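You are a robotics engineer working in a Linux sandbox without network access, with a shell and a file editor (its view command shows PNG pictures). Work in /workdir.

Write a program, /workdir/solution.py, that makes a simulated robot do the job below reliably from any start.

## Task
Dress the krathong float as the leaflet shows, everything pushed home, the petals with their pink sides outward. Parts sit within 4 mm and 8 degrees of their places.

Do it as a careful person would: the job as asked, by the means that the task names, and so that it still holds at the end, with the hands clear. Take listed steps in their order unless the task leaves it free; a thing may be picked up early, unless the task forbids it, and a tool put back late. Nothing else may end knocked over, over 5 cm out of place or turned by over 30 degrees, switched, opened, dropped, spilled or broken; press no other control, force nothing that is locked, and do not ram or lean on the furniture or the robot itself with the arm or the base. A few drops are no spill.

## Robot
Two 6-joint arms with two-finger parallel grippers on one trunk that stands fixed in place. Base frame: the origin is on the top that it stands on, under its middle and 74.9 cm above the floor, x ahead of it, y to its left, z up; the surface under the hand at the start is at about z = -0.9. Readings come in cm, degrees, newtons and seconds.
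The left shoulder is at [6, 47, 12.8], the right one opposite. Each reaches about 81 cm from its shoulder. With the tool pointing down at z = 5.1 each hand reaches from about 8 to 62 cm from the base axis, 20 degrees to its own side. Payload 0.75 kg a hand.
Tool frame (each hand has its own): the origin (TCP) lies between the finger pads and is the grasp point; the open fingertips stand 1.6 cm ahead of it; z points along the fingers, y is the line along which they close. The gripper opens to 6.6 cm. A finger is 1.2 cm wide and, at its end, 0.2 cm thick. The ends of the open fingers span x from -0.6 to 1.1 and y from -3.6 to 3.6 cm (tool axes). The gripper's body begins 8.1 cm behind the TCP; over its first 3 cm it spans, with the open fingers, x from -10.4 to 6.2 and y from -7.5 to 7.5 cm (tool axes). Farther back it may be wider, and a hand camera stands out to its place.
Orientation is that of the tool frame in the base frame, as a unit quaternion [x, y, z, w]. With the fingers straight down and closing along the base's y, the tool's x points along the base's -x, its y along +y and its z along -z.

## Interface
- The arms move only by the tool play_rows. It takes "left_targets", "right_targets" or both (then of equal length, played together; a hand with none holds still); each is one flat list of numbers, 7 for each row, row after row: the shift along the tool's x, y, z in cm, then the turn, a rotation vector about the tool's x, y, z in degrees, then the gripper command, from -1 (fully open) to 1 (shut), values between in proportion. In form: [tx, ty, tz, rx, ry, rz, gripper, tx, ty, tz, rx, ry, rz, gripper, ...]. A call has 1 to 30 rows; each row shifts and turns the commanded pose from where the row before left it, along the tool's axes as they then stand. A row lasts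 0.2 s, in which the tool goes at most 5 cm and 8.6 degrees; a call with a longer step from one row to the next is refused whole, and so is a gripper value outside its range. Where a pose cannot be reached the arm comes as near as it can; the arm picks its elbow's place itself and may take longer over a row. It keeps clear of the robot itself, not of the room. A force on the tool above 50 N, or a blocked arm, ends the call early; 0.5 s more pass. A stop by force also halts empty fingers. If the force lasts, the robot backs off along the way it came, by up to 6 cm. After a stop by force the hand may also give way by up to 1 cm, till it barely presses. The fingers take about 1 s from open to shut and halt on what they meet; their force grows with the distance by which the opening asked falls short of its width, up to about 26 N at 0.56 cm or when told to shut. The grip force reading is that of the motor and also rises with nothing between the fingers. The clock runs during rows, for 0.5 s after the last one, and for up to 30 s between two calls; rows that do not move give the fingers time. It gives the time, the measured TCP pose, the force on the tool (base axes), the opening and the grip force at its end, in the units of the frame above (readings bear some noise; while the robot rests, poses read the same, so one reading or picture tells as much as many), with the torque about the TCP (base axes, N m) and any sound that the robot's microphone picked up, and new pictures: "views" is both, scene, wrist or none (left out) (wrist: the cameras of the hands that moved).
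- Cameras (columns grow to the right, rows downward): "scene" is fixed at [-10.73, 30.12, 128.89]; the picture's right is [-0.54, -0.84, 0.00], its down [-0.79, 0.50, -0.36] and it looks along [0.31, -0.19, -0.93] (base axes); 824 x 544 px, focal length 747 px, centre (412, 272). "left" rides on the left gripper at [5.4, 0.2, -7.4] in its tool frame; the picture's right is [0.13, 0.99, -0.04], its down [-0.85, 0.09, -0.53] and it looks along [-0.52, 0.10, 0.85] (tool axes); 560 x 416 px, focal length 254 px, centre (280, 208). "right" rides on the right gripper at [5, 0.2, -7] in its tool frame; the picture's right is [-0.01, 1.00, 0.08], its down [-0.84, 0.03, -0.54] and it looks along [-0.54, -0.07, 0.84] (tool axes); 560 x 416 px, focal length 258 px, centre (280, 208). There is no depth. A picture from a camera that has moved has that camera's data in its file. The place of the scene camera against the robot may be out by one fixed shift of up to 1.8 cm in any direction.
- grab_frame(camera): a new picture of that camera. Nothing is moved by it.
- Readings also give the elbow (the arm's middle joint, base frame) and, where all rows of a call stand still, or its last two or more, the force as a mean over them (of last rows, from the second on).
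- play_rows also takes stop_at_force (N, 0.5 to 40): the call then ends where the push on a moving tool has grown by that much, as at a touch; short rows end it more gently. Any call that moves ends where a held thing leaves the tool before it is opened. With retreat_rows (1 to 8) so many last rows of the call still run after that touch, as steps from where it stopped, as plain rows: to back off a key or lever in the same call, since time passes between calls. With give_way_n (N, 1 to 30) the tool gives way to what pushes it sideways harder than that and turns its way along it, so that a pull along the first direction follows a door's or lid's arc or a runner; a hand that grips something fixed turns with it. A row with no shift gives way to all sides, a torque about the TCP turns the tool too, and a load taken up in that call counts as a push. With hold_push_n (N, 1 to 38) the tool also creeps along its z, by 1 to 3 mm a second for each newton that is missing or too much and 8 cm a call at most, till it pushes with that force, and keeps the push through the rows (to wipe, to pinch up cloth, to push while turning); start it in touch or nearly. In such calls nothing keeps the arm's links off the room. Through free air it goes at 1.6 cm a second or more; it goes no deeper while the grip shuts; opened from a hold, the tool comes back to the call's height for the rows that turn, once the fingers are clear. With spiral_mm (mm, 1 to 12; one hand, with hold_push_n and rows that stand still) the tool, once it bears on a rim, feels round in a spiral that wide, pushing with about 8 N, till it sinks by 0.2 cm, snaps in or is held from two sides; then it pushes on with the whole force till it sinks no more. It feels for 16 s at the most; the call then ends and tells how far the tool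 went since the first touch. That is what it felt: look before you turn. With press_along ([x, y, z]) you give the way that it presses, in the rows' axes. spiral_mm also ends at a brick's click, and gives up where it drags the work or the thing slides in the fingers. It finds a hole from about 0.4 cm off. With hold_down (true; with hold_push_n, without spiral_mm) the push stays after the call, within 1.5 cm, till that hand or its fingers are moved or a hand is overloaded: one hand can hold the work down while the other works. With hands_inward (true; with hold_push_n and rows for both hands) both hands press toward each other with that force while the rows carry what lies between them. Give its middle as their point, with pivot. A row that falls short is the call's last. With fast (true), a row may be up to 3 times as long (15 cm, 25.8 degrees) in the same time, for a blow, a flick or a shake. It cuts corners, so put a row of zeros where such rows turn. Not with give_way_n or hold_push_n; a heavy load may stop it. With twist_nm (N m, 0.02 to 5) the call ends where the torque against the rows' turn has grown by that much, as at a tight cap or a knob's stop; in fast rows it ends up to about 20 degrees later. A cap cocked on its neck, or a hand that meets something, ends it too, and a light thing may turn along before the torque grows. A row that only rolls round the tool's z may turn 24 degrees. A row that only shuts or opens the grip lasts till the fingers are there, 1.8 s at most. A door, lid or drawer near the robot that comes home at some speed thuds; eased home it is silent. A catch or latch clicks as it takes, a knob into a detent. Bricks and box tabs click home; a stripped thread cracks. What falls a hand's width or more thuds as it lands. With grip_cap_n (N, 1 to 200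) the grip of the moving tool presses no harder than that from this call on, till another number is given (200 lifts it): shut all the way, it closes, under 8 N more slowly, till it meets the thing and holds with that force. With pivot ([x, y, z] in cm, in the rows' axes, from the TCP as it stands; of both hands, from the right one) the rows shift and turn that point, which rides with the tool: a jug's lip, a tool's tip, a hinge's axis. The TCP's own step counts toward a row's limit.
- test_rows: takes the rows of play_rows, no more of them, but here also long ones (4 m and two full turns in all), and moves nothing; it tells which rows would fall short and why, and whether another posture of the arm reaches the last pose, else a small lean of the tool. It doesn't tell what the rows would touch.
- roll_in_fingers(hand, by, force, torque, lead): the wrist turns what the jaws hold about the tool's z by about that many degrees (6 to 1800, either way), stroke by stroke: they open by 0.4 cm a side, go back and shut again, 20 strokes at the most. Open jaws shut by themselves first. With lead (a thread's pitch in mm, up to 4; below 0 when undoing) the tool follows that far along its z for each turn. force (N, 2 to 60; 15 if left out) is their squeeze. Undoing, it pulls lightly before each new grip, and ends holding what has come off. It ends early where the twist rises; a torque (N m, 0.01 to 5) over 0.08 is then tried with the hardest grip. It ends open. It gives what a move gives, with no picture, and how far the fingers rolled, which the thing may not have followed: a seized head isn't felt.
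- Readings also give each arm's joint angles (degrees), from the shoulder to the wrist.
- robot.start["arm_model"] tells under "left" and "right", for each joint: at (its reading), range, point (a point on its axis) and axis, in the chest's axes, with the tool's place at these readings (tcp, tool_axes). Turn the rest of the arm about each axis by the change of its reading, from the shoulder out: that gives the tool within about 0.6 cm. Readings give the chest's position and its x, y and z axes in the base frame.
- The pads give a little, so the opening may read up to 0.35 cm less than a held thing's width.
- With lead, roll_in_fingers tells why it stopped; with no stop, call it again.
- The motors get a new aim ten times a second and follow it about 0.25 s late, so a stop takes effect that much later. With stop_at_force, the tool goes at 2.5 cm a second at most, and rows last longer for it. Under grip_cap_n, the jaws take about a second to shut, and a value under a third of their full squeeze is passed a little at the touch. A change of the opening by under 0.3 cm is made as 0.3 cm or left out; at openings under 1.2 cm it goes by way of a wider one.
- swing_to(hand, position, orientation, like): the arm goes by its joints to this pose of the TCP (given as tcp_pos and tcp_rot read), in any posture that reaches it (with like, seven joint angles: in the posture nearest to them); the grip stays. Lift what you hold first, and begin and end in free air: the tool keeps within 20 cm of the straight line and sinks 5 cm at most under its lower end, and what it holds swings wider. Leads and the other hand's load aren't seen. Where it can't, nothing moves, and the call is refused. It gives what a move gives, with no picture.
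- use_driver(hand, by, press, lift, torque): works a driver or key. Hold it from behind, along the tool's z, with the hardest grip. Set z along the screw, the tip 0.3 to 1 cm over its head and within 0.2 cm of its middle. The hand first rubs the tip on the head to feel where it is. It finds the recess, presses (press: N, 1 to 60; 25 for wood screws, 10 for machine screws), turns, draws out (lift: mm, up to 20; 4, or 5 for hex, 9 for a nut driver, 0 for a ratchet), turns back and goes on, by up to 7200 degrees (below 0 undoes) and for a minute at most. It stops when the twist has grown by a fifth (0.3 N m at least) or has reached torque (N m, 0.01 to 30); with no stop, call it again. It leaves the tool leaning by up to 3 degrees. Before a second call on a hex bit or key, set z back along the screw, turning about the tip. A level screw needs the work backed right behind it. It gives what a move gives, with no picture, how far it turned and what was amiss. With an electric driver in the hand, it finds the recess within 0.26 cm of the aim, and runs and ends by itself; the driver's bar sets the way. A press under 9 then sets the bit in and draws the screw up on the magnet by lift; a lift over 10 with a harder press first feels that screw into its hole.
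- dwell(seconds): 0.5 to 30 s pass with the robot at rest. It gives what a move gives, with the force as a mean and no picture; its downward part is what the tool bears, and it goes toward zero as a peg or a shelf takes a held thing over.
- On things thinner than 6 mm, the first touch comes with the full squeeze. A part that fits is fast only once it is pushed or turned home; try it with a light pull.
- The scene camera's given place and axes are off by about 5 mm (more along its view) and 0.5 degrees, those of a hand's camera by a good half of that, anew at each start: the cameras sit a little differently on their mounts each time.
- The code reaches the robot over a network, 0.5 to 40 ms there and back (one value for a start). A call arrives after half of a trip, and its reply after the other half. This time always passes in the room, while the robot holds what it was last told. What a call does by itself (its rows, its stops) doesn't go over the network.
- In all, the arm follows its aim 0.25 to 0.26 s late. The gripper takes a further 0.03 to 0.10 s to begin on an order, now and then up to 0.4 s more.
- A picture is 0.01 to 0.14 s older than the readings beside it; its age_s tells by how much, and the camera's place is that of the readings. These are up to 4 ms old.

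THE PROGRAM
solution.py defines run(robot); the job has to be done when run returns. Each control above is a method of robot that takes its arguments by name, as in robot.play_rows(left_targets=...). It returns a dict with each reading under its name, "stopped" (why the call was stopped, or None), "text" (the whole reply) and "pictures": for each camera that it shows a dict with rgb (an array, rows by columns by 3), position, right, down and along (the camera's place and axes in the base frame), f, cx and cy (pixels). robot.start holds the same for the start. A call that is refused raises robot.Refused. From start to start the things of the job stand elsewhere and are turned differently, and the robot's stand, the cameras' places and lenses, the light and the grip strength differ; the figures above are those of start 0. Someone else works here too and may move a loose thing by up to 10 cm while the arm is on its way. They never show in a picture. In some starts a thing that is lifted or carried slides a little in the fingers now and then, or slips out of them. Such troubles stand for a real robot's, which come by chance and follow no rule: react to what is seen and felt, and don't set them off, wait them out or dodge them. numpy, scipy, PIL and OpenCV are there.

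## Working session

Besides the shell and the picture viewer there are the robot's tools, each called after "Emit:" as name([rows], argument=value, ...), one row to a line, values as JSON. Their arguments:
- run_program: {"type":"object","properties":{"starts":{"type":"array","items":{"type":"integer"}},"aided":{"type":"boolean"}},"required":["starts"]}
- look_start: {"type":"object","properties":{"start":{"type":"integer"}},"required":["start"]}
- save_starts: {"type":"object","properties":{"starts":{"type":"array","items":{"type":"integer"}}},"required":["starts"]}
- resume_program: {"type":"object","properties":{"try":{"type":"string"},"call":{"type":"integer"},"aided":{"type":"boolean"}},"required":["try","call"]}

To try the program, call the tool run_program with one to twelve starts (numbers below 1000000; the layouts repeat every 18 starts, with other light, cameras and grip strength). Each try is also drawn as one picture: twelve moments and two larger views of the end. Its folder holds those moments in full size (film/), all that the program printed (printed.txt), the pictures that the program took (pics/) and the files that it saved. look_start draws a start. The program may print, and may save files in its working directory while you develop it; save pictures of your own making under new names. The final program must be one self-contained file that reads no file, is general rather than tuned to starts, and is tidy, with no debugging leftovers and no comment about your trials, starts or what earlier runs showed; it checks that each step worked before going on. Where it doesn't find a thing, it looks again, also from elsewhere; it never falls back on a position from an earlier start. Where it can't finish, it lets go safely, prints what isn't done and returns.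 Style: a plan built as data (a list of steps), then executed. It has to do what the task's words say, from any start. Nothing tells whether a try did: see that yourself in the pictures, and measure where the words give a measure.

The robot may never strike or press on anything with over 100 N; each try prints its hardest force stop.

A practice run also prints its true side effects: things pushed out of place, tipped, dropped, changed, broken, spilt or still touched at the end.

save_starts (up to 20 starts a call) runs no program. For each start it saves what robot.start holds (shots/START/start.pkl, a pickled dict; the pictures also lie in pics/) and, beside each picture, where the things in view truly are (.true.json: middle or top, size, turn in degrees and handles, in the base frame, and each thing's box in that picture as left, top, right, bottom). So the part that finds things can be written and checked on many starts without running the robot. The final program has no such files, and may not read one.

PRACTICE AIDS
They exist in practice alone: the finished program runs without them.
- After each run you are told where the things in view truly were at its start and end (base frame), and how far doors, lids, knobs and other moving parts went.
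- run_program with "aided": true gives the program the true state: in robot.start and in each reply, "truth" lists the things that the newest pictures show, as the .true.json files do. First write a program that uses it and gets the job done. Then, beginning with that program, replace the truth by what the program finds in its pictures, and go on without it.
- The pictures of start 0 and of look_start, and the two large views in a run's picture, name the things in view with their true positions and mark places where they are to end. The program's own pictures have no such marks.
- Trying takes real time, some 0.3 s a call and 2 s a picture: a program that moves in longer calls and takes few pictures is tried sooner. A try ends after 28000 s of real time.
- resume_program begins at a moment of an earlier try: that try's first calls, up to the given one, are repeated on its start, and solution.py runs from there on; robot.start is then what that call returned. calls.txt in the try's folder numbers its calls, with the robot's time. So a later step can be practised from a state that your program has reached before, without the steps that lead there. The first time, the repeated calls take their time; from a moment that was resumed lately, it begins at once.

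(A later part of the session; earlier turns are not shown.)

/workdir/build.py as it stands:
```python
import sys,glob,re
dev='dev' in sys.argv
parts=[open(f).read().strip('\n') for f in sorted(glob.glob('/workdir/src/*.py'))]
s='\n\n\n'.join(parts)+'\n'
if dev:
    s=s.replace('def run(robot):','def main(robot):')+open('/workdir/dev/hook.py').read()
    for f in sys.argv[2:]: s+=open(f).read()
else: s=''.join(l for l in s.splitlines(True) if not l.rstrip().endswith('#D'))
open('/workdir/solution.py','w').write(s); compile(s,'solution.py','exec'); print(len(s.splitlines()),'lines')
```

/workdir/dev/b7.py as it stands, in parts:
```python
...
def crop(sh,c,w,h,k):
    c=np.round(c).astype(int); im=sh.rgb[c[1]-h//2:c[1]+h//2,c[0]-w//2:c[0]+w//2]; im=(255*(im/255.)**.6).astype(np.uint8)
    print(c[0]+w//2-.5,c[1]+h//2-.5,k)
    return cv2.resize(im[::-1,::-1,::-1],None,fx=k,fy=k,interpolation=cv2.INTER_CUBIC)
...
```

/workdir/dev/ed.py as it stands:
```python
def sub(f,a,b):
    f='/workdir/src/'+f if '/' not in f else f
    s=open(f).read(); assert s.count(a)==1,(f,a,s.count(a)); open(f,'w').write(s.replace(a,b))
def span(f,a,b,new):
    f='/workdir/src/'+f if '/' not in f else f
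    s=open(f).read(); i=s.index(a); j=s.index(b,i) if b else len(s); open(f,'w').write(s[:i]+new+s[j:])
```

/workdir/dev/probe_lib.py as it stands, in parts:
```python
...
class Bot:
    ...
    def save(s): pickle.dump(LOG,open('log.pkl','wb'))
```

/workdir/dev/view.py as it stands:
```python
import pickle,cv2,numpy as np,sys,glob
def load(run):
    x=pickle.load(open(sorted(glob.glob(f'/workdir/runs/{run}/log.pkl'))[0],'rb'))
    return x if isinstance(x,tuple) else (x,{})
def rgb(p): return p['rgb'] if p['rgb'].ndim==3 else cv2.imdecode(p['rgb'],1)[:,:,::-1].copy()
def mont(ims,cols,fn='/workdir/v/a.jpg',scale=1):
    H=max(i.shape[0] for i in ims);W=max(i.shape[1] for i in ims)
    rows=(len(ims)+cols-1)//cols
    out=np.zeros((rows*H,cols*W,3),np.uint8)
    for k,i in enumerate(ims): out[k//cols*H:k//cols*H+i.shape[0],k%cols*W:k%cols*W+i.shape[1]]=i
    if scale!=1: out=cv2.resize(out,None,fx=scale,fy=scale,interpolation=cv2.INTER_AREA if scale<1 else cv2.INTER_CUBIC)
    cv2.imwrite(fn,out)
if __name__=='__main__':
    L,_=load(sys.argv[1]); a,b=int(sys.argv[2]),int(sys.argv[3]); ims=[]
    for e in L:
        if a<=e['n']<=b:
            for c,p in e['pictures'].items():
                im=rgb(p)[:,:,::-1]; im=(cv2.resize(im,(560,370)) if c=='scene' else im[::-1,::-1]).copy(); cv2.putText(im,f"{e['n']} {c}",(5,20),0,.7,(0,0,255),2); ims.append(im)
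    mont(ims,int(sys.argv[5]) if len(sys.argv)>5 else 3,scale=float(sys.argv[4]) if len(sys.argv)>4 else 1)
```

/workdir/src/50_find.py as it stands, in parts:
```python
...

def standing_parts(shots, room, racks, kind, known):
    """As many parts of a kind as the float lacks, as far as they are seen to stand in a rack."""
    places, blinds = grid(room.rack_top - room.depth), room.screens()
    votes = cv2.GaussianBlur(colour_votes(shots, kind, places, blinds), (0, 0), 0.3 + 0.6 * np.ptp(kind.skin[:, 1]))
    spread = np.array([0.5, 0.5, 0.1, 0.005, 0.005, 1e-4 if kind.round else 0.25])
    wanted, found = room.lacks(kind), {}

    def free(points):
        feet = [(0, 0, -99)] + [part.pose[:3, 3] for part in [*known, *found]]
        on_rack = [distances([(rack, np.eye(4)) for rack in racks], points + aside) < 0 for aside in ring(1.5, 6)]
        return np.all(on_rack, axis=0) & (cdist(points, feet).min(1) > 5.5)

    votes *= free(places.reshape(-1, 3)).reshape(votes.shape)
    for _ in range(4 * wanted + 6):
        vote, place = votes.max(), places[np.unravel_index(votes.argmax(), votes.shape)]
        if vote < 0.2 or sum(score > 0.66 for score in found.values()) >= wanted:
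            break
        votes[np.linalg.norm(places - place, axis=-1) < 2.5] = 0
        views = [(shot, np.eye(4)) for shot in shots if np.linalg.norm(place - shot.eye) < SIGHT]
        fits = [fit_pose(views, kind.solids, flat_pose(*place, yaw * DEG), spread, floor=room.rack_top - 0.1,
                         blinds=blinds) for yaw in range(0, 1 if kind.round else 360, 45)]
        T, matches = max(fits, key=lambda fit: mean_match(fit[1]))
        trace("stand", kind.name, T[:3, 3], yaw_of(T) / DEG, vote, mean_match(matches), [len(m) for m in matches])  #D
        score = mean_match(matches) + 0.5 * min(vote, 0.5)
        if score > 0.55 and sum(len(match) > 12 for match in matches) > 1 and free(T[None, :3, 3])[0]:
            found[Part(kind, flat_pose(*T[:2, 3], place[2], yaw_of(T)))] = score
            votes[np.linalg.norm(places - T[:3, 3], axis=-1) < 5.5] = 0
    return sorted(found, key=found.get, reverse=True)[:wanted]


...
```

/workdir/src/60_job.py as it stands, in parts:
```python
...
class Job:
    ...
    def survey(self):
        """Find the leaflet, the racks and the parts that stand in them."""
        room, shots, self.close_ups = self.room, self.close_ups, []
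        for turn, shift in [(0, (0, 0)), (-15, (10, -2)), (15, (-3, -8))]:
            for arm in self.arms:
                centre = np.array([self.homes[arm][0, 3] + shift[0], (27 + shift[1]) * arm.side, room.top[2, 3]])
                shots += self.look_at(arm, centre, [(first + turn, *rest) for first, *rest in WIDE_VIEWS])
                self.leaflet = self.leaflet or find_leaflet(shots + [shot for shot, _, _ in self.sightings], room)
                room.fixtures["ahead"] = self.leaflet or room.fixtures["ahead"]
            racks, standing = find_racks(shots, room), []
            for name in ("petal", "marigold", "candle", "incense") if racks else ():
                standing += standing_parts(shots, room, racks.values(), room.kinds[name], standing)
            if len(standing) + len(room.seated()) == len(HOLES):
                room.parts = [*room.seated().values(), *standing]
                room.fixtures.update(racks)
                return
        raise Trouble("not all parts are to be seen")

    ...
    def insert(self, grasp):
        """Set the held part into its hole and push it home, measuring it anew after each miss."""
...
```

View /workdir/v/a.jpg

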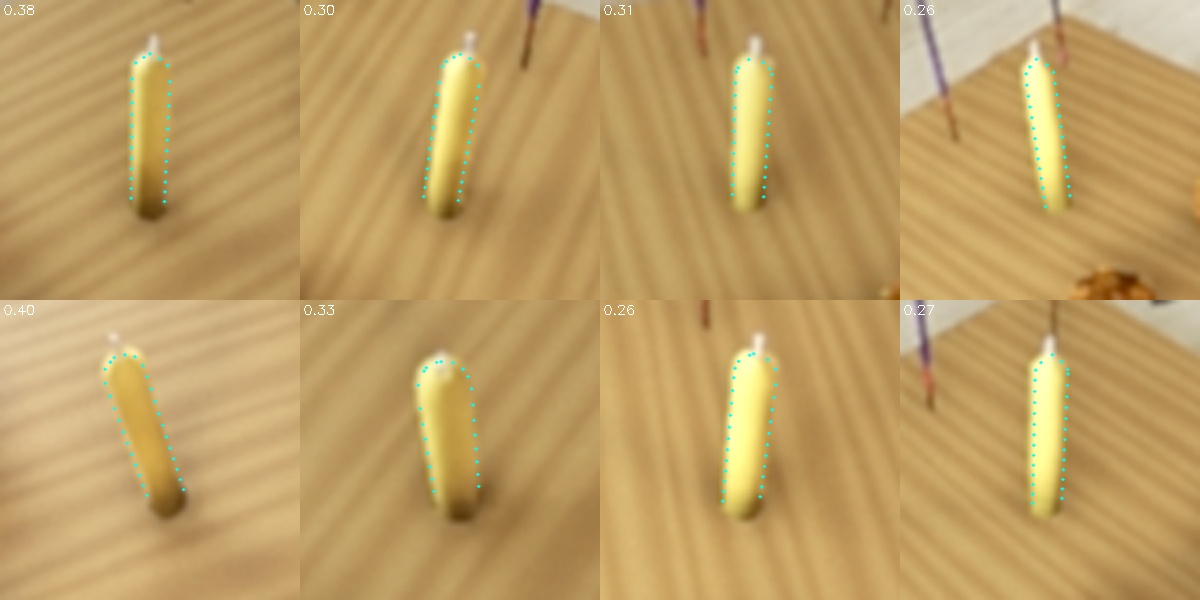

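```bash
cd /workdir && python - <<'EOF'
import sys; sys.path.insert(0,'/workdir/dev')
from ed import *
sub('src/50_find.py','def standing_parts(shots, room, racks, kind, known):\n    """As many parts of a kind as the float lacks, as far as they are seen to stand in a rack."""','def standing_parts(shots, room, racks, kind, known, least):\n    """As many parts of a kind as the float lacks, as far as they are seen in a rack with at least that score."""')
sub('src/50_find.py','if score > 0.55 and','if score > least and')
sub('src/60_job.py','''        """Find the leaflet, the racks and the parts that stand in them."""''','''        """Find the leaflet, the racks and the parts in them; a faint part counts once all views have been taken."""''')
sub('src/60_job.py','for turn, shift in [(0, (0, 0)), (-15, (10, -2)), (15, (-3, -8))]:','for turn, shift, least in [(0, (0, 0), 0.55), (-15, (10, -2), 0.55), (15, (-3, -8), 0.42)]:')
sub('src/60_job.py','room.kinds[name], standing)','room.kinds[name], standing, least)')
EOF
diff -r src old/src040; python build.py; awk 'length>120' solution.py; python build.py dev
python - <<'EOF'
from PIL import Image
import glob
fs=[f for f in sorted(glob.glob('/workdir/runs/041_*/film.png')) if '981064' not in f]
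W=Image.new('RGB',(1600,1200))
for i,f in enumerate(fs):
    im=Image.open(f).convert('RGB').crop((640,600,1280,1000)).resize((533,300)); W.paste(im,((i%3)*533,(i//3)*300))
W.save('/workdir/v/a.jpg',quality=88); print(fs)
EOF
cat dev/ends.py
```

```text
diff -r src/50_find.py old/src040/50_find.py
69,70c69,70
< def standing_parts(shots, room, racks, kind, known, least):
<     """As many parts of a kind as the float lacks, as far as they are seen in a rack with at least that score."""
---
> def standing_parts(shots, room, racks, kind, known):
>     """As many parts of a kind as the float lacks, as far as they are seen to stand in a rack."""
93c93
<         if score > least and sum(len(match) > 12 for match in matches) > 1 and free(T[None, :3, 3])[0]:
---
>         if score > 0.55 and sum(len(match) > 12 for match in matches) > 1 and free(T[None, :3, 3])[0]:
diff -r src/60_job.py old/src040/60_job.py
205c205
<         """Find the leaflet, the racks and the parts in them; a faint part counts once all views have been taken."""
---
>         """Find the leaflet, the racks and the parts that stand in them."""
207c207
<         for turn, shift, least in [(0, (0, 0), 0.55), (-15, (10, -2), 0.55), (15, (-3, -8), 0.42)]:
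---
>         for turn, shift in [(0, (0, 0)), (-15, (10, -2)), (15, (-3, -8))]:
215c215
<                 standing += standing_parts(shots, room, racks.values(), room.kinds[name], standing, least)
---
>                 standing += standing_parts(shots, room, racks.values(), room.kinds[name], standing)
1890 lines
1960 lines
['/workdir/runs/041_start190035/film.png', '/workdir/runs/041_start274943/film.png', '/workdir/runs/041_start305858/film.png', '/workdir/runs/041_start306276/film.png', '/workdir/runs/041_start361839/film.png', '/workdir/runs/041_start507091/film.png', '/workdir/runs/041_start602241/film.png', '/workdir/runs/041_start776705/film.png', '/workdir/runs/041_start84308/film.png', '/workdir/runs/041_start871351/film.png', '/workdir/runs/041_start891666/film.png']
"""last two pictures of each try of a batch"""
import sys,glob,cv2,os; sys.path.insert(0,'/workdir/dev')
from view import mont
ims=[]
for d in sorted(glob.glob(f'/workdir/runs/{sys.argv[1]}_start*')):
    fs=sorted(glob.glob(d+'/pics/*.png'),key=lambda f:int(os.path.basename(f).split('_')[0]))[-2:]
    for f in fs:
        im=cv2.imread(f)[::-1,::-1][140:410,165:395].copy(); cv2.putText(im,d.split('start')[-1],(3,14),0,.5,(0,0,255),2); ims.append(im)
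mont(ims,6)
```

View /workdir/v/a.jpg

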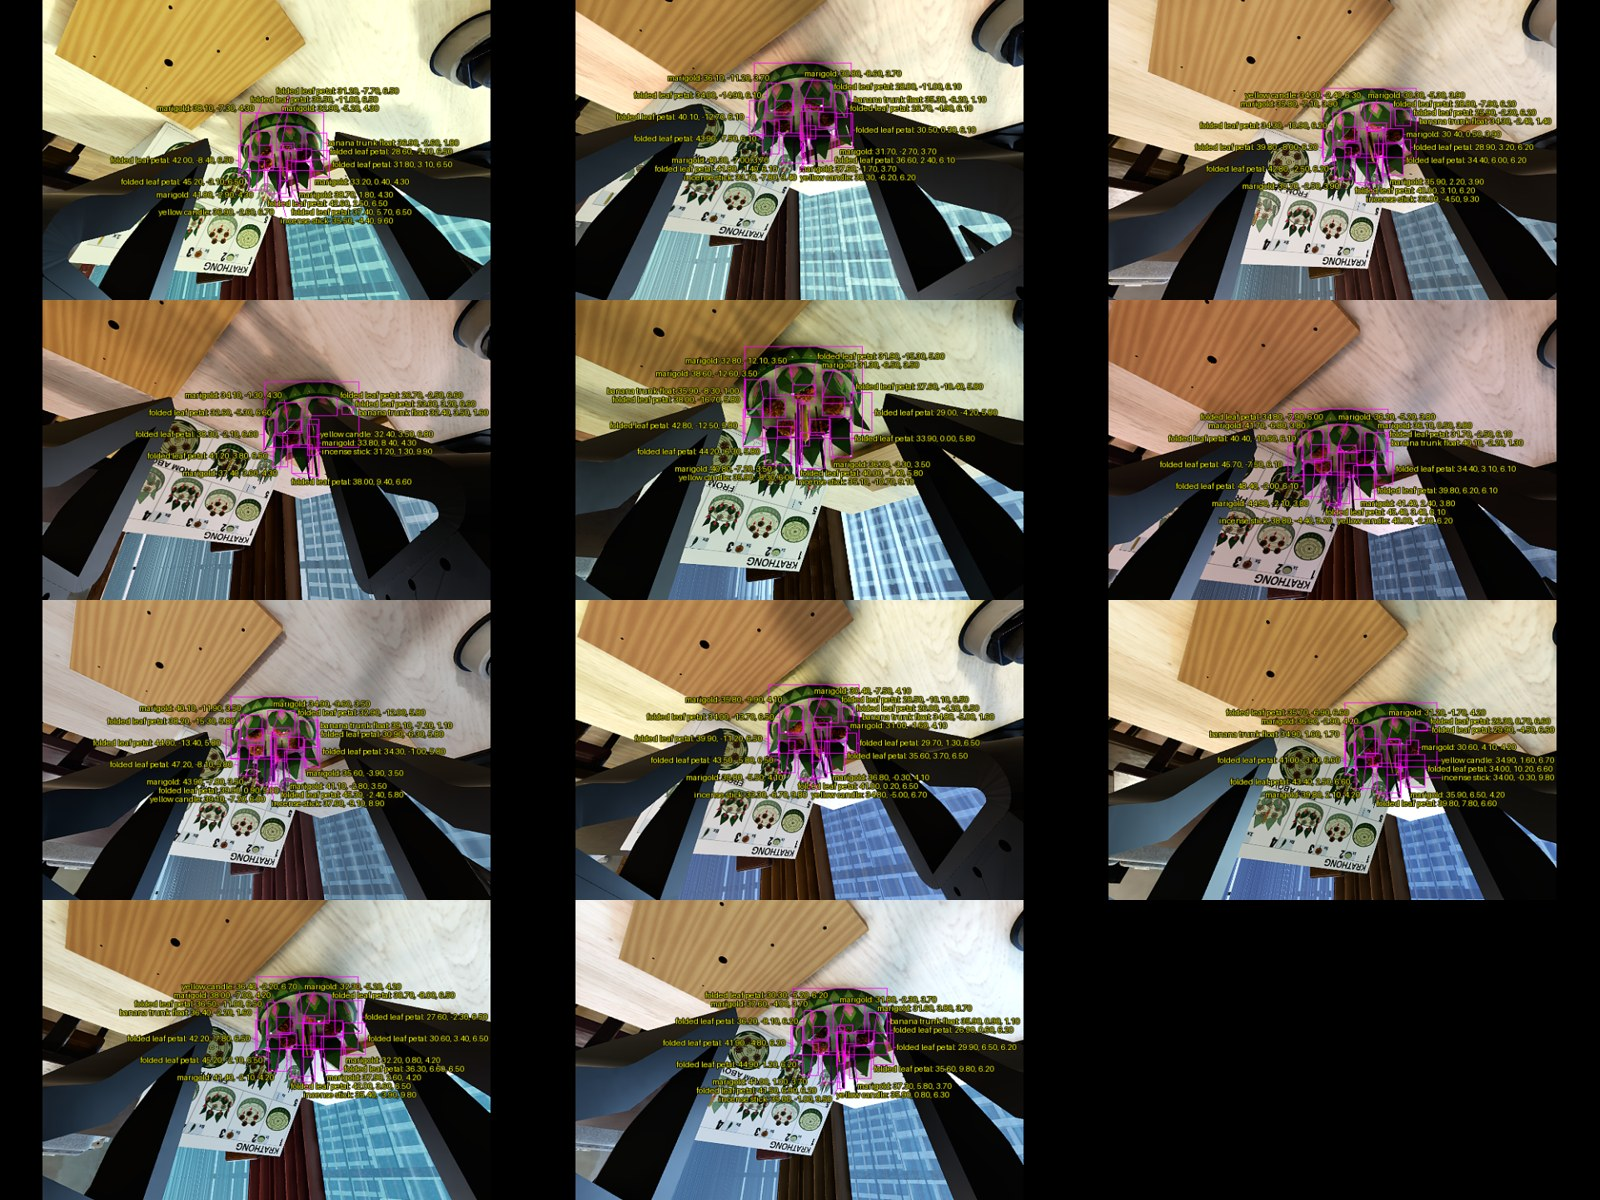

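Emit:
run_program(starts=[981064,3015,403636,413695,264302,474924,540790,455345,630661,128377,692448,857003])

```text
start 981064: the program ran to its end; ended at 1741 s after 1068 calls; force stops 0; side effects: none; picture: runs/043_start981064/film.png
truly, at the start (base frame, cm): banana trunk float middle [33.3, -5.7, 1.9], turned -85.0 degrees; marigold middle [24.6, -27.8, 3.1], turned -82.0 degrees; marigold middle [25.2, -35.0, 3.1], turned -122.0 degrees; marigold middle [25.9, -42.2, 3.1], turned -11.0 degrees; marigold middle [31.6, -30.6, 3.1], turned -71.0 degrees; marigold middle [32.3, -38.2, 3.1], turned -98.0 degrees; folded leaf petal middle [15.0, 23.2, 5.5], turned -72.0 degrees; folded leaf petal middle [18.3, 13.1, 5.5], turned -72.0 degrees; folded leaf petal middle [22.0, 25.5, 5.5], turned -72.0 degrees; folded leaf petal middle [25.2, 15.4, 5.5], turned -72.0 degrees; folded leaf petal middle [29.0, 27.7, 5.5], turned -72.0 degrees; folded leaf petal middle [32.2, 17.6, 5.5], turned -72.0 degrees; folded leaf petal middle [35.9, 29.9, 5.5], turned -72.0 degrees; folded leaf petal middle [39.1, 19.8, 5.5], turned -72.0 degrees; yellow candle middle [39.1, -33.8, 5.6], turned -60.0 degrees; incense stick middle [45.6, -25.2, 8.7], turned -85.0 degrees
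truly, at the end (base frame, cm): banana trunk float middle [33.2, -5.7, 1.9], turned -85.0 degrees; marigold middle [38.2, -5.3, 4.5], turned -36.0 degrees; marigold middle [34.3, -0.8, 4.5], turned -157.0 degrees; marigold middle [29.4, -9.0, 4.5], turned 78.0 degrees; marigold middle [35.1, -10.3, 4.5], turned -16.0 degrees; marigold middle [28.9, -3.2, 4.5], turned -100.0 degrees; folded leaf petal middle [32.4, 2.9, 6.8], turned -174.0 degrees; folded leaf petal middle [28.1, -11.9, 6.8], turned -40.0 degrees; folded leaf petal middle [27.0, -0.6, 6.8], turned -129.0 degrees; folded leaf petal middle [34.0, -14.4, 6.8], turned 5.0 degrees; folded leaf petal middle [39.3, -10.9, 6.8], turned 50.0 degrees; folded leaf petal middle [41.8, -5.0, 6.8], turned 95.0 degrees; folded leaf petal middle [38.3, 0.4, 6.8], turned 140.0 degrees; folded leaf petal middle [24.5, -6.5, 6.8], turned -85.0 degrees; yellow candle middle [33.2, -5.7, 7.0], turned 15.0 degrees; incense stick middle [32.0, -8.0, 10.0], turned -57.0 degrees
The krathong is dressed.

start 3015: the program ran to its end; ended at 2066 s after 1412 calls; force stops 0; side effects: none; picture: runs/043_start3015/film.png
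truly, at the start (base frame, cm): banana trunk float middle [36.7, -2.7, 1.8], turned -94.0 degrees; marigold middle [24.2, -22.5, 3.0], turned 151.0 degrees; marigold middle [23.9, -29.4, 3.0], turned 170.0 degrees; marigold middle [23.7, -36.4, 3.0], turned 142.0 degrees; marigold middle [30.5, -26.0, 3.0], turned -121.0 degrees; marigold middle [30.3, -33.4, 3.0], turned 104.0 degrees; folded leaf petal middle [25.3, 32.6, 5.2], turned -92.0 degrees; folded leaf petal middle [25.0, 22.5, 5.2], turned -92.0 degrees; folded leaf petal middle [32.4, 32.4, 5.2], turned -92.0 degrees; folded leaf petal middle [32.0, 22.2, 5.2], turned -92.0 degrees; folded leaf petal middle [39.4, 32.2, 5.2], turned -92.0 degrees; folded leaf petal middle [39.1, 22.0, 5.2], turned -92.0 degrees; folded leaf petal middle [46.4, 31.9, 5.2], turned -92.0 degrees; folded leaf petal middle [46.1, 21.7, 5.2], turned -92.0 degrees; yellow candle middle [37.4, -29.9, 5.4], turned -64.0 degrees; incense stick middle [44.5, -22.8, 8.3], turned -92.0 degrees
truly, at the end (base frame, cm): banana trunk float middle [36.1, -2.8, 1.8], turned -93.0 degrees; marigold middle [37.3, -7.4, 4.3], turned 103.0 degrees; marigold middle [32.1, -5.4, 4.3], turned -139.0 degrees; marigold middle [40.8, -3.1, 4.3], turned -116.0 degrees; marigold middle [37.8, 1.6, 4.3], turned -67.0 degrees; marigold middle [32.3, 0.2, 4.3], turned 171.0 degrees; folded leaf petal middle [41.8, 2.3, 6.5], turned 132.0 degrees; folded leaf petal middle [35.6, -11.1, 6.5], turned -3.0 degrees; folded leaf petal middle [30.9, 2.9, 6.5], turned -138.0 degrees; folded leaf petal middle [41.2, -8.5, 6.5], turned 41.0 degrees; folded leaf petal middle [30.3, -7.9, 6.5], turned -48.0 degrees; folded leaf petal middle [27.8, -2.4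, 6.5], turned -93.0 degrees; folded leaf petal middle [36.5, 5.5, 6.5], turned 177.0 degrees; folded leaf petal middle [44.4, -3.3, 6.5], turned 87.0 degrees; yellow candle middle [36.1, -2.8, 6.7], turned -10.0 degrees; incense stick middle [34.8, -4.7, 9.6], turned -58.0 degrees
The krathong is dressed.

start 403636: the program ran to its end; ended at 1772 s after 1240 calls; force stops 0; side effects: none; picture: runs/043_start403636/film.png
truly, at the start (base frame, cm): banana trunk float middle [38.8, -3.1, 1.2], turned -86.0 degrees; marigold middle [28.0, -24.7, 2.4], turned -99.0 degrees; marigold middle [28.6, -31.9, 2.4], turned 160.0 degrees; marigold middle [29.3, -39.1, 2.4], turned -95.0 degrees; marigold middle [35.0, -27.5, 2.4], turned -160.0 degrees; marigold middle [35.7, -35.1, 2.4], turned 58.0 degrees; folded leaf petal middle [23.0, 32.0, 4.7], turned -86.0 degrees; folded leaf petal middle [23.7, 21.5, 4.7], turned -86.0 degrees; folded leaf petal middle [30.3, 32.4, 4.7], turned -86.0 degrees; folded leaf petal middle [30.9, 21.9, 4.7], turned -86.0 degrees; folded leaf petal middle [37.5, 32.9, 4.7], turned -86.0 degrees; folded leaf petal middle [38.2, 22.4, 4.7], turned -86.0 degrees; folded leaf petal middle [44.8, 33.4, 4.7], turned -86.0 degrees; folded leaf petal middle [45.5, 22.9, 4.7], turned -86.0 degrees; yellow candle middle [42.5, -30.6, 4.9], turned -174.0 degrees; incense stick middle [48.7, -22.2, 7.9], turned -85.0 degrees
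truly, at the end (base frame, cm): banana trunk float middle [38.7, -3.3, 1.2], turned -85.0 degrees; marigold middle [40.7, -7.9, 3.7], turned -56.0 degrees; marigold middle [39.9, 1.5, 3.7], turned -140.0 degrees; marigold middle [43.7, -2.9, 3.7], turned -23.0 degrees; marigold middle [34.5, -0.7, 3.7], turned -115.0 degrees; marigold middle [34.9, -6.6, 3.7], turned 131.0 degrees; folded leaf petal middle [43.9, 2.7, 6.1], turned 140.0 degrees; folded leaf petal middle [44.7, -8.4, 6.0], turned 50.0 degrees; folded leaf petal middle [30.1, -4.0, 6.1], turned -85.0 degrees; folded leaf petal middle [33.6, -9.4, 6.0], turned -41.0 degrees; folded leaf petal middle [47.3, -2.6, 6.1], turned 95.0 degrees; folded leaf petal middle [32.7, 1.8, 6.1], turned -130.0 degrees; folded leaf petal middle [38.0, 5.3, 6.1], turned -176.0 degrees; folded leaf petal middle [39.4, -11.9, 6.1], turned 5.0 degrees; yellow candle middle [38.7, -3.3, 6.2], turned -137.0 degrees; incense stick middle [38.0, -5.4, 9.3], turned -62.0 degrees
The krathong is dressed.

start 413695: the program ran to its end; ended at 1894 s after 1195 calls; force stops 0; side effects: none; picture: runs/043_start413695/film.png
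truly, at the start (base frame, cm): banana trunk float middle [37.0, 0.0, 1.6], turned -85.0 degrees; marigold middle [25.4, -18.5, 2.7], turned -32.0 degrees; marigold middle [25.5, -25.4, 2.7], turned 52.0 degrees; marigold middle [25.5, -32.3, 2.7], turned -103.0 degrees; marigold middle [31.9, -21.6, 2.7], turned -51.0 degrees; marigold middle [32.0, -29.0, 2.7], turned -31.0 degrees; folded leaf petal middle [22.0, 36.0, 5.0], turned -88.0 degrees; folded leaf petal middle [22.4, 25.8, 5.0], turned -88.0 degrees; folded leaf petal middle [29.0, 36.3, 5.0], turned -88.0 degrees; folded leaf petal middle [29.5, 26.1, 5.0], turned -88.0 degrees; folded leaf petal middle [36.0, 36.6, 5.0], turned -88.0 degrees; folded leaf petal middle [36.5, 26.4, 5.0], turned -88.0 degrees; folded leaf petal middle [43.1, 36.9, 5.0], turned -87.0 degrees; folded leaf petal middle [43.5, 26.7, 5.0], turned -88.0 degrees; yellow candle middle [38.8, -25.2, 5.1], turned 127.0 degrees; incense stick middle [45.5, -17.8, 8.1], turned -89.0 degrees
truly, at the end (base frame, cm): banana trunk float middle [36.9, -0.5, 1.6], turned -85.0 degrees; marigold middle [37.9, 4.2, 4.0], turned -70.0 degrees; marigold middle [41.6, -0.1, 4.0], turned 17.0 degrees; marigold middle [32.7, 2.0, 4.0], turned -137.0 degrees; marigold middle [38.7, -4.9, 4.0], turned -2.0 degrees; marigold middle [33.2, -3.6, 4.0], turned -48.0 degrees; folded leaf petal middle [45.1, 0.2, 6.3], turned 95.0 degrees; folded leaf petal middle [28.6, -1.2, 6.3], turned -85.0 degrees; folded leaf petal middle [31.0, 4.5, 6.3], turned -130.0 degrees; folded leaf petal middle [37.5, -8.8, 6.3], turned 5.0 degrees; folded leaf petal middle [36.2, 7.8, 6.3], turned -176.0 degrees; folded leaf petal middle [31.9, -6.3, 6.3],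 turned -40.0 degrees; folded leaf petal middle [41.8, 5.4, 6.3], turned 139.0 degrees; folded leaf petal middle [42.7, -5.4, 6.3], turned 50.0 degrees; yellow candle middle [36.9, -0.5, 6.4], turned -169.0 degrees; incense stick middle [35.7, -2.2, 9.4], turned -75.0 degrees
The krathong is dressed.

start 264302: the program ran to its end; ended at 1664 s after 1101 calls; force stops 0; side effects: none; picture: runs/043_start264302/film.png
truly, at the start (base frame, cm): banana trunk float middle [38.8, -2.1, 1.8], turned -90.0 degrees; marigold middle [29.9, -25.3, 2.9], turned 177.0 degrees; marigold middle [31.4, -32.1, 2.9], turned 151.0 degrees; marigold middle [32.9, -38.9, 2.9], turned -46.0 degrees; marigold middle [36.9, -27.0, 2.9], turned -119.0 degrees; marigold middle [38.5, -34.3, 2.9], turned -56.0 degrees; folded leaf petal middle [18.5, 28.3, 5.2], turned -76.0 degrees; folded leaf petal middle [21.0, 18.4, 5.2], turned -76.0 degrees; folded leaf petal middle [25.4, 30.0, 5.2], turned -76.0 degrees; folded leaf petal middle [27.9, 20.1, 5.2], turned -76.0 degrees; folded leaf petal middle [32.3, 31.7, 5.2], turned -76.0 degrees; folded leaf petal middle [34.8, 21.8, 5.2], turned -76.0 degrees; folded leaf petal middle [39.2, 33.4, 5.2], turned -76.0 degrees; folded leaf petal middle [41.6, 23.5, 5.2], turned -76.0 degrees; yellow candle middle [44.6, -29.2, 5.4], turned 165.0 degrees; incense stick middle [49.7, -20.2, 8.3], turned -78.0 degrees
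truly, at the end (base frame, cm): banana trunk float middle [38.8, -2.2, 1.8], turned -90.0 degrees; marigold middle [40.3, 2.5, 4.2], turned 153.0 degrees; marigold middle [43.6, -2.2, 4.2], turned 128.0 degrees; marigold middle [34.8, 0.7, 4.2], turned -65.0 degrees; marigold middle [34.8, -5.0, 4.2], turned -49.0 degrees; marigold middle [40.2, -6.8, 4.2], turned -67.0 degrees; folded leaf petal middle [33.3, 3.4, 6.5], turned -135.0 degrees; folded leaf petal middle [44.2, -7.7, 6.5], turned 45.0 degrees; folded leaf petal middle [47.1, -2.2, 6.5], turned 90.0 degrees; folded leaf petal middle [38.8, -10.5, 6.5], turned 0.0 degrees; folded leaf petal middle [33.2, -7.6, 6.5], turned -45.0 degrees; folded leaf petal middle [30.5, -2.2, 6.5], turned -90.0 degrees; folded leaf petal middle [38.8, 6.1, 6.5], turned 179.0 degrees; folded leaf petal middle [44.3, 3.3, 6.5], turned 135.0 degrees; yellow candle middle [38.8, -2.2, 6.7], turned -170.0 degrees; incense stick middle [37.9, -3.8, 9.6], turned -62.0 degrees
The krathong is dressed.

start 474924: the program ran to its end; ended at 1656 s after 1113 calls; force stops 0; side effects: none; picture: runs/043_start474924/film.png
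truly, at the start (base frame, cm): banana trunk float middle [36.4, -3.1, 1.6], turned -89.0 degrees; marigold middle [22.8, -23.0, 2.8], turned 106.0 degrees; marigold middle [22.4, -30.3, 2.8], turned -26.0 degrees; marigold middle [29.4, -26.7, 2.8], turned 25.0 degrees; marigold middle [29.0, -34.4, 2.8], turned 21.0 degrees; folded leaf petal middle [24.2, 33.0, 5.1], turned -93.0 degrees; folded leaf petal middle [23.6, 22.4, 5.1], turned -93.0 degrees; folded leaf petal middle [31.5, 32.6, 5.1], turned -93.0 degrees; folded leaf petal middle [30.9, 22.0, 5.1], turned -93.0 degrees; folded leaf petal middle [38.8, 32.2, 5.1], turned -93.0 degrees; folded leaf petal middle [38.2, 21.6, 5.1], turned -93.0 degrees; folded leaf petal middle [46.2, 31.7, 5.1], turned -93.0 degrees; folded leaf petal middle [45.6, 21.1, 5.1], turned -94.0 degrees; yellow candle middle [36.4, -30.9, 5.3], turned -13.0 degrees; incense stick middle [43.8, -23.4, 8.4], turned -93.0 degrees; incense stick middle [43.9, -31.4, 8.4], turned -93.0 degrees
truly, at the end (base frame, cm): banana trunk float middle [36.3, -3.4, 1.6], turned -88.0 degrees; marigold middle [37.7, 1.4, 4.1], turned 73.0 degrees; marigold middle [32.4, -6.5, 4.1], turned -69.0 degrees; marigold middle [41.4, -3.2, 4.1], turned -144.0 degrees; marigold middle [38.1, -8.1, 4.1], turned 66.0 degrees; marigold middle [32.2, -0.6, 4.1], turned 76.0 degrees; folded leaf petal middle [41.8, 2.4, 6.5], turned 137.0 degrees; folded leaf petal middle [36.6, -12.0, 6.5], turned 2.0 degrees; folded leaf petal middle [30.5, 2.1, 6.5], turned -133.0 degrees; folded leaf petal middle [42.2, -8.9, 6.5], turned 47.0 degrees; folded leaf petal middle [45.0, -3.2, 6.5], turned 92.0 degrees; folded leaf petal middle [27.7, -3.7, 6.5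], turned -88.0 degrees; folded leaf petal middle [36.1, 5.2, 6.5], turned -178.0 degrees; folded leaf petal middle [30.8, -9.2, 6.5], turned -44.0 degrees; yellow candle middle [36.3, -3.4, 6.7], turned 13.0 degrees; incense stick middle [35.1, -5.6, 9.7], turned -79.0 degrees
The krathong is dressed.

start 540790: the program ran to its end; ended at 1712 s after 1182 calls; force stops 0; side effects: none; picture: runs/043_start540790/film.png
truly, at the start (base frame, cm): banana trunk float middle [40.6, -1.5, 1.9], turned -98.0 degrees; marigold middle [24.8, -18.8, 3.2], turned -109.0 degrees; marigold middle [24.2, -26.1, 3.2], turned 22.0 degrees; marigold middle [23.6, -33.4, 3.2], turned -153.0 degrees; marigold middle [31.3, -22.8, 3.2], turned -82.0 degrees; marigold middle [30.7, -30.6, 3.2], turned 134.0 degrees; folded leaf petal middle [27.5, 36.3, 5.5], turned -94.0 degrees; folded leaf petal middle [26.7, 25.6, 5.5], turned -94.0 degrees; folded leaf petal middle [34.9, 35.8, 5.5], turned -94.0 degrees; folded leaf petal middle [34.1, 25.1, 5.5], turned -94.0 degrees; folded leaf petal middle [42.3, 35.3, 5.5], turned -94.0 degrees; folded leaf petal middle [41.5, 24.6, 5.5], turned -94.0 degrees; folded leaf petal middle [49.7, 34.8, 5.5], turned -94.0 degrees; folded leaf petal middle [48.9, 24.0, 5.5], turned -94.0 degrees; yellow candle middle [38.3, -27.3, 5.7], turned 106.0 degrees; incense stick middle [46.1, -20.1, 8.8], turned -95.0 degrees
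truly, at the end (base frame, cm): banana trunk float middle [40.7, -1.7, 1.9], turned -96.0 degrees; marigold middle [42.8, 2.9, 4.5], turned -17.0 degrees; marigold middle [36.2, -4.2, 4.5], turned -12.0 degrees; marigold middle [45.7, -2.2, 4.5], turned 155.0 degrees; marigold middle [41.7, -6.7, 4.5], turned -34.0 degrees; marigold middle [36.9, 1.7, 4.5], turned 177.0 degrees; folded leaf petal middle [47.0, 3.4, 6.9], turned 129.0 degrees; folded leaf petal middle [39.7, -10.4, 6.9], turned -6.0 degrees; folded leaf petal middle [34.3, -6.8, 6.9], turned -51.0 degrees; folded leaf petal middle [35.6, 4.6, 6.9], turned -141.0 degrees; folded leaf petal middle [45.7, -8.0, 6.9], turned 38.0 degrees; folded leaf petal middle [32.0, -0.7, 6.9], turned -96.0 degrees; folded leaf petal middle [41.6, 7.0, 6.9], turned 173.0 degrees; folded leaf petal middle [49.4, -2.6, 6.9], turned 83.0 degrees; yellow candle middle [40.7, -1.7, 7.1], turned 131.0 degrees; incense stick middle [39.1, -3.6, 10.2], turned -79.0 degrees
The krathong is dressed.

start 455345: the program ran to its end; ended at 1624 s after 1084 calls; force stops 0; side effects: none; picture: runs/043_start455345/film.png
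truly, at the start (base frame, cm): banana trunk float middle [36.5, 2.1, 1.5], turned -95.0 degrees; marigold middle [20.1, -17.8, 2.7], turned 40.0 degrees; marigold middle [19.9, -24.9, 2.7], turned -58.0 degrees; marigold middle [19.6, -32.0, 2.7], turned -49.0 degrees; marigold middle [26.6, -21.4, 2.7], turned 66.0 degrees; marigold middle [26.4, -28.9, 2.7], turned 16.0 degrees; folded leaf petal middle [26.3, 38.5, 5.0], turned -98.0 degrees; folded leaf petal middle [24.7, 28.2, 5.0], turned -98.0 degrees; folded leaf petal middle [33.4, 37.4, 5.0], turned -98.0 degrees; folded leaf petal middle [31.9, 27.1, 5.0], turned -98.0 degrees; folded leaf petal middle [40.5, 36.4, 5.0], turned -98.0 degrees; folded leaf petal middle [39.0, 26.1, 5.0], turned -98.0 degrees; folded leaf petal middle [47.6, 35.3, 5.0], turned -98.0 degrees; folded leaf petal middle [46.0, 25.0, 5.0], turned -99.0 degrees; yellow candle middle [33.6, -25.4, 5.1], turned -73.0 degrees; incense stick middle [40.8, -18.0, 8.1], turned -92.0 degrees
truly, at the end (base frame, cm): banana trunk float middle [36.5, 2.3, 1.5], turned -95.0 degrees; marigold middle [32.2, -0.2, 4.0], turned -26.0 degrees; marigold middle [37.5, -2.5, 4.0], turned -108.0 degrees; marigold middle [38.4, 6.8, 4.0], turned -102.0 degrees; marigold middle [41.4, 1.8, 4.0], turned 108.0 degrees; marigold middle [32.7, 5.6, 4.0], turned -27.0 degrees; folded leaf petal middle [42.5, 7.3, 6.3], turned 128.0 degrees; folded leaf petal middle [28.0, 3.1, 6.3], turned -95.0 degrees; folded leaf petal middle [44.9, 1.5, 6.3], turned 85.0 degrees; folded leaf petal middle [35.6, -6.2, 6.3], turned -6.0 degrees; folded leaf petal middle [37.3, 10.8, 6.3], turned 173.0 degrees; folded leaf petal middle [31.5, 8.3, 6.3], turned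 -141.0 degrees; folded leaf petal middle [41.4, -3.8, 6.3], turned 39.0 degrees; folded leaf petal middle [30.4, -2.7, 6.3], turned -51.0 degrees; yellow candle middle [36.5, 2.3, 6.5], turned -74.0 degrees; incense stick middle [35.1, 0.5, 9.5], turned -76.0 degrees
The krathong is dressed.

start 630661: the program ran to its end; ended at 1531 s after 1037 calls; force stops 0; side effects: none; picture: runs/043_start630661/film.png
truly, at the start (base frame, cm): banana trunk float middle [39.8, -2.3, 1.3], turned -88.0 degrees; marigold middle [28.2, -23.3, 2.5], turned -176.0 degrees; marigold middle [28.7, -30.3, 2.5], turned 28.0 degrees; marigold middle [29.2, -37.3, 2.5], turned -177.0 degrees; marigold middle [34.9, -26.0, 2.5], turned 103.0 degrees; marigold middle [35.5, -33.5, 2.5], turned 131.0 degrees; folded leaf petal middle [21.7, 33.2, 4.7], turned -89.0 degrees; folded leaf petal middle [22.0, 22.9, 4.7], turned -89.0 degrees; folded leaf petal middle [28.8, 33.4, 4.7], turned -89.0 degrees; folded leaf petal middle [29.1, 23.1, 4.7], turned -89.0 degrees; folded leaf petal middle [35.9, 33.5, 4.7], turned -89.0 degrees; folded leaf petal middle [36.2, 23.3, 4.7], turned -89.0 degrees; folded leaf petal middle [43.0, 33.7, 4.7], turned -88.0 degrees; folded leaf petal middle [43.3, 23.4, 4.7], turned -89.0 degrees; yellow candle middle [42.2, -29.2, 4.9], turned -155.0 degrees; incense stick middle [48.8, -21.2, 7.9], turned -86.0 degrees
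truly, at the end (base frame, cm): banana trunk float middle [39.7, -2.3, 1.3], turned -87.0 degrees; marigold middle [35.8, -5.3, 3.8], turned 152.0 degrees; marigold middle [41.0, 2.4, 3.8], turned 6.0 degrees; marigold middle [44.5, -2.1, 3.8], turned -176.0 degrees; marigold middle [35.6, 0.4, 3.8], turned 144.0 degrees; marigold middle [41.4, -6.8, 3.8], turned 119.0 degrees; folded leaf petal middle [44.9, 3.4, 6.1], turned 137.0 degrees; folded leaf petal middle [40.1, -10.7, 6.1], turned 3.0 degrees; folded leaf petal middle [48.1, -1.9, 6.1], turned 93.0 degrees; folded leaf petal middle [45.4, -7.5, 6.1], turned 48.0 degrees; folded leaf petal middle [33.9, 2.9, 6.1], turned -132.0 degrees; folded leaf petal middle [31.3, -2.7, 6.1], turned -87.0 degrees; folded leaf petal middle [39.3, 6.1, 6.1], turned -178.0 degrees; folded leaf petal middle [34.4, -8.0, 6.1], turned -42.0 degrees; yellow candle middle [39.7, -2.3, 6.2], turned -66.0 degrees; incense stick middle [38.7, -4.1, 9.2], turned -65.0 degrees
The krathong is dressed.

start 128377: the program ran to its end; ended at 1539 s after 1049 calls; force stops 0; side effects: none; picture: runs/043_start128377/film.png
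truly, at the start (base frame, cm): banana trunk float middle [37.0, 0.0, 1.6], turned -85.0 degrees; marigold middle [25.4, -18.5, 2.7], turned -32.0 degrees; marigold middle [25.5, -25.4, 2.7], turned 52.0 degrees; marigold middle [25.5, -32.3, 2.7], turned -103.0 degrees; marigold middle [31.9, -21.6, 2.7], turned -51.0 degrees; marigold middle [32.0, -29.0, 2.7], turned -31.0 degrees; folded leaf petal middle [22.0, 36.0, 5.0], turned -88.0 degrees; folded leaf petal middle [22.4, 25.8, 5.0], turned -88.0 degrees; folded leaf petal middle [29.0, 36.3, 5.0], turned -88.0 degrees; folded leaf petal middle [29.5, 26.1, 5.0], turned -88.0 degrees; folded leaf petal middle [36.0, 36.6, 5.0], turned -88.0 degrees; folded leaf petal middle [36.5, 26.4, 5.0], turned -88.0 degrees; folded leaf petal middle [43.0, 36.8, 5.0], turned -87.0 degrees; folded leaf petal middle [43.5, 26.7, 5.0], turned -88.0 degrees; yellow candle middle [38.8, -25.2, 5.1], turned 127.0 degrees; incense stick middle [45.8, -17.8, 8.1], turned -89.0 degrees
truly, at the end (base frame, cm): banana trunk float middle [37.1, -0.1, 1.6], turned -85.0 degrees; marigold middle [41.9, 0.4, 4.0], turned -76.0 degrees; marigold middle [39.0, -4.5, 4.0], turned 17.0 degrees; marigold middle [38.2, 4.6, 4.0], turned -120.0 degrees; marigold middle [33.5, -3.3, 4.0], turned 4.0 degrees; marigold middle [32.9, 2.4, 4.0], turned -63.0 degrees; folded leaf petal middle [45.4, 0.7, 6.3], turned 95.0 degrees; folded leaf petal middle [28.8, -0.8, 6.3], turned -85.0 degrees; folded leaf petal middle [31.2, 4.8, 6.3], turned -130.0 degrees; folded leaf petal middle [37.9, -8.3, 6.3], turned 5.0 degrees; folded leaf petal middle [36.4, 8.2, 6.3], turned -175.0 degrees; folded leaf petal middle [32.2, -6.0, 6.3], turned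 -40.0 degrees; folded leaf petal middle [42.0, 5.8, 6.3], turned 140.0 degrees; folded leaf petal middle [43.0, -5.0, 6.3], turned 52.0 degrees; yellow candle middle [37.1, -0.1, 6.4], turned 174.0 degrees; incense stick middle [36.0, -2.2, 9.4], turned -65.0 degrees
The krathong is dressed.

start 692448: the program ran to its end; ended at 1658 s after 1126 calls; force stops 0; side effects: none; picture: runs/043_start692448/film.png
truly, at the start (base frame, cm): banana trunk float middle [39.2, -3.1, 1.6], turned -88.0 degrees; marigold middle [28.7, -27.2, 2.9], turned -121.0 degrees; marigold middle [30.0, -34.5, 2.9], turned 77.0 degrees; marigold middle [31.3, -41.7, 2.9], turned -32.0 degrees; marigold middle [36.1, -29.4, 2.9], turned -33.0 degrees; marigold middle [37.5, -37.1, 2.9], turned 38.0 degrees; folded leaf petal middle [20.0, 31.6, 5.3], turned -85.0 degrees; folded leaf petal middle [21.1, 20.9, 5.3], turned -85.0 degrees; folded leaf petal middle [27.5, 32.3, 5.3], turned -85.0 degrees; folded leaf petal middle [28.5, 21.5, 5.3], turned -85.0 degrees; folded leaf petal middle [34.9, 33.0, 5.3], turned -85.0 degrees; folded leaf petal middle [35.9, 22.2, 5.3], turned -85.0 degrees; folded leaf petal middle [43.4, 22.9, 5.3], turned -85.0 degrees; yellow candle middle [44.0, -31.9, 5.4], turned -128.0 degrees; incense stick middle [49.8, -22.9, 8.6], turned -80.0 degrees; incense stick middle [51.1, -30.6, 8.6], turned -80.0 degrees
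truly, at the end (base frame, cm): banana trunk float middle [39.0, -3.2, 1.6], turned -89.0 degrees; marigold middle [40.5, 1.7, 4.3], turned -71.0 degrees; marigold middle [40.7, -7.9, 4.3], turned 135.0 degrees; marigold middle [44.1, -3.1, 4.3], turned 46.0 degrees; marigold middle [34.8, -0.2, 4.3], turned 17.0 degrees; marigold middle [35.0, -6.3, 4.3], turned 37.0 degrees; folded leaf petal middle [44.7, 2.7, 6.6], turned 136.0 degrees; folded leaf petal middle [39.2, -11.9, 6.6], turned 1.0 degrees; folded leaf petal middle [47.8, -3.0, 6.6], turned 90.0 degrees; folded leaf petal middle [44.9, -8.8, 6.6], turned 46.0 degrees; folded leaf petal middle [30.2, -3.4, 6.6], turned -89.0 degrees; folded leaf petal middle [33.1, 2.5, 6.6], turned -134.0 degrees; folded leaf petal middle [38.8, 5.6, 6.6], turned -179.0 degrees; folded leaf petal middle [33.3, -9.1, 6.6], turned -44.0 degrees; yellow candle middle [39.0, -3.1, 6.8], turned -99.0 degrees; incense stick middle [37.7, -5.3, 9.9], turned -52.0 degrees
The krathong is dressed.

start 857003: the program ran to its end; ended at 1708 s after 1159 calls; force stops 0; side effects: none; picture: runs/043_start857003/film.png
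truly, at the start (base frame, cm): banana trunk float middle [34.9, -4.7, 1.6], turned -96.0 degrees; marigold middle [21.2, -21.8, 2.8], turned -171.0 degrees; marigold middle [20.8, -29.1, 2.8], turned -25.0 degrees; marigold middle [20.5, -36.4, 2.8], turned -81.0 degrees; marigold middle [27.8, -25.5, 2.8], turned -95.0 degrees; marigold middle [27.4, -33.3, 2.8], turned -99.0 degrees; folded leaf petal middle [21.4, 34.6, 5.1], turned -94.0 degrees; folded leaf petal middle [20.7, 24.0, 5.1], turned -94.0 degrees; folded leaf petal middle [28.8, 34.1, 5.1], turned -94.0 degrees; folded leaf petal middle [28.1, 23.5, 5.1], turned -94.0 degrees; folded leaf petal middle [36.2, 33.7, 5.1], turned -94.0 degrees; folded leaf petal middle [35.5, 23.0, 5.1], turned -94.0 degrees; folded leaf petal middle [43.5, 33.2, 5.1], turned -94.0 degrees; folded leaf petal middle [42.8, 22.5, 5.1], turned -94.0 degrees; yellow candle middle [34.9, -29.8, 5.3], turned 103.0 degrees; incense stick middle [42.4, -22.2, 8.4], turned -93.0 degrees
truly, at the end (base frame, cm): banana trunk float middle [34.7, -4.7, 1.6], turned -95.0 degrees; marigold middle [30.9, -1.4, 4.1], turned 131.0 degrees; marigold middle [39.7, -5.2, 4.1], turned -25.0 degrees; marigold middle [35.8, -9.7, 4.1], turned -125.0 degrees; marigold middle [36.7, -0.1, 4.1], turned -45.0 degrees; marigold middle [30.4, -7.3, 4.1], turned -13.0 degrees; folded leaf petal middle [40.9, 0.4, 6.5], turned 131.0 degrees; folded leaf petal middle [26.0, -3.9, 6.5], turned -95.0 degrees; folded leaf petal middle [29.6, 1.5, 6.5], turned -139.0 degrees; folded leaf petal middle [33.9, -13.4, 6.5], turned -6.0 degrees; folded leaf petal middle [35.5, 3.9, 6.5], turned 173.0 degrees; folded leaf petal middle [39.9, -11.0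, 6.5], turned 39.0 degrees; folded leaf petal middle [43.5, -5.6, 6.5], turned 85.0 degrees; folded leaf petal middle [28.5, -9.9, 6.5], turned -50.0 degrees; yellow candle middle [34.7, -4.7, 6.7], turned 127.0 degrees; incense stick middle [33.2, -6.4, 9.8], turned -75.0 degrees
The krathong is dressed.
```

```bash
cd /workdir; python build.py; cp -r src old/src043; for d in runs/043_*; do echo "$d miss=$(grep -c MISS $d/trace.txt) sunk=$(grep -c SUNK $d/trace.txt)"; grep -E "TROUBLE|LOST|CRASH|STOP|NOTE" $d/trace.txt | cut -c1-160; done; python dev/ends.py 043
```

```text
1890 lines
runs/043_start128377 miss=1 sunk=19
runs/043_start264302 miss=0 sunk=19
runs/043_start3015 miss=10 sunk=20
319 545 TROUBLE the marigold gave way
runs/043_start403636 miss=2 sunk=20
runs/043_start413695 miss=1 sunk=19
40 103 TROUBLE the float's holes don't fit together from view to view
78 203 TROUBLE the float's holes don't fit together from view to view
116 304 TROUBLE the float's holes don't fit together from view to view
runs/043_start455345 miss=2 sunk=19
runs/043_start474924 miss=1 sunk=19
runs/043_start540790 miss=1 sunk=20
runs/043_start630661 miss=0 sunk=19
runs/043_start692448 miss=1 sunk=19
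runs/043_start857003 miss=1 sunk=20
runs/043_start981064 miss=0 sunk=19
```

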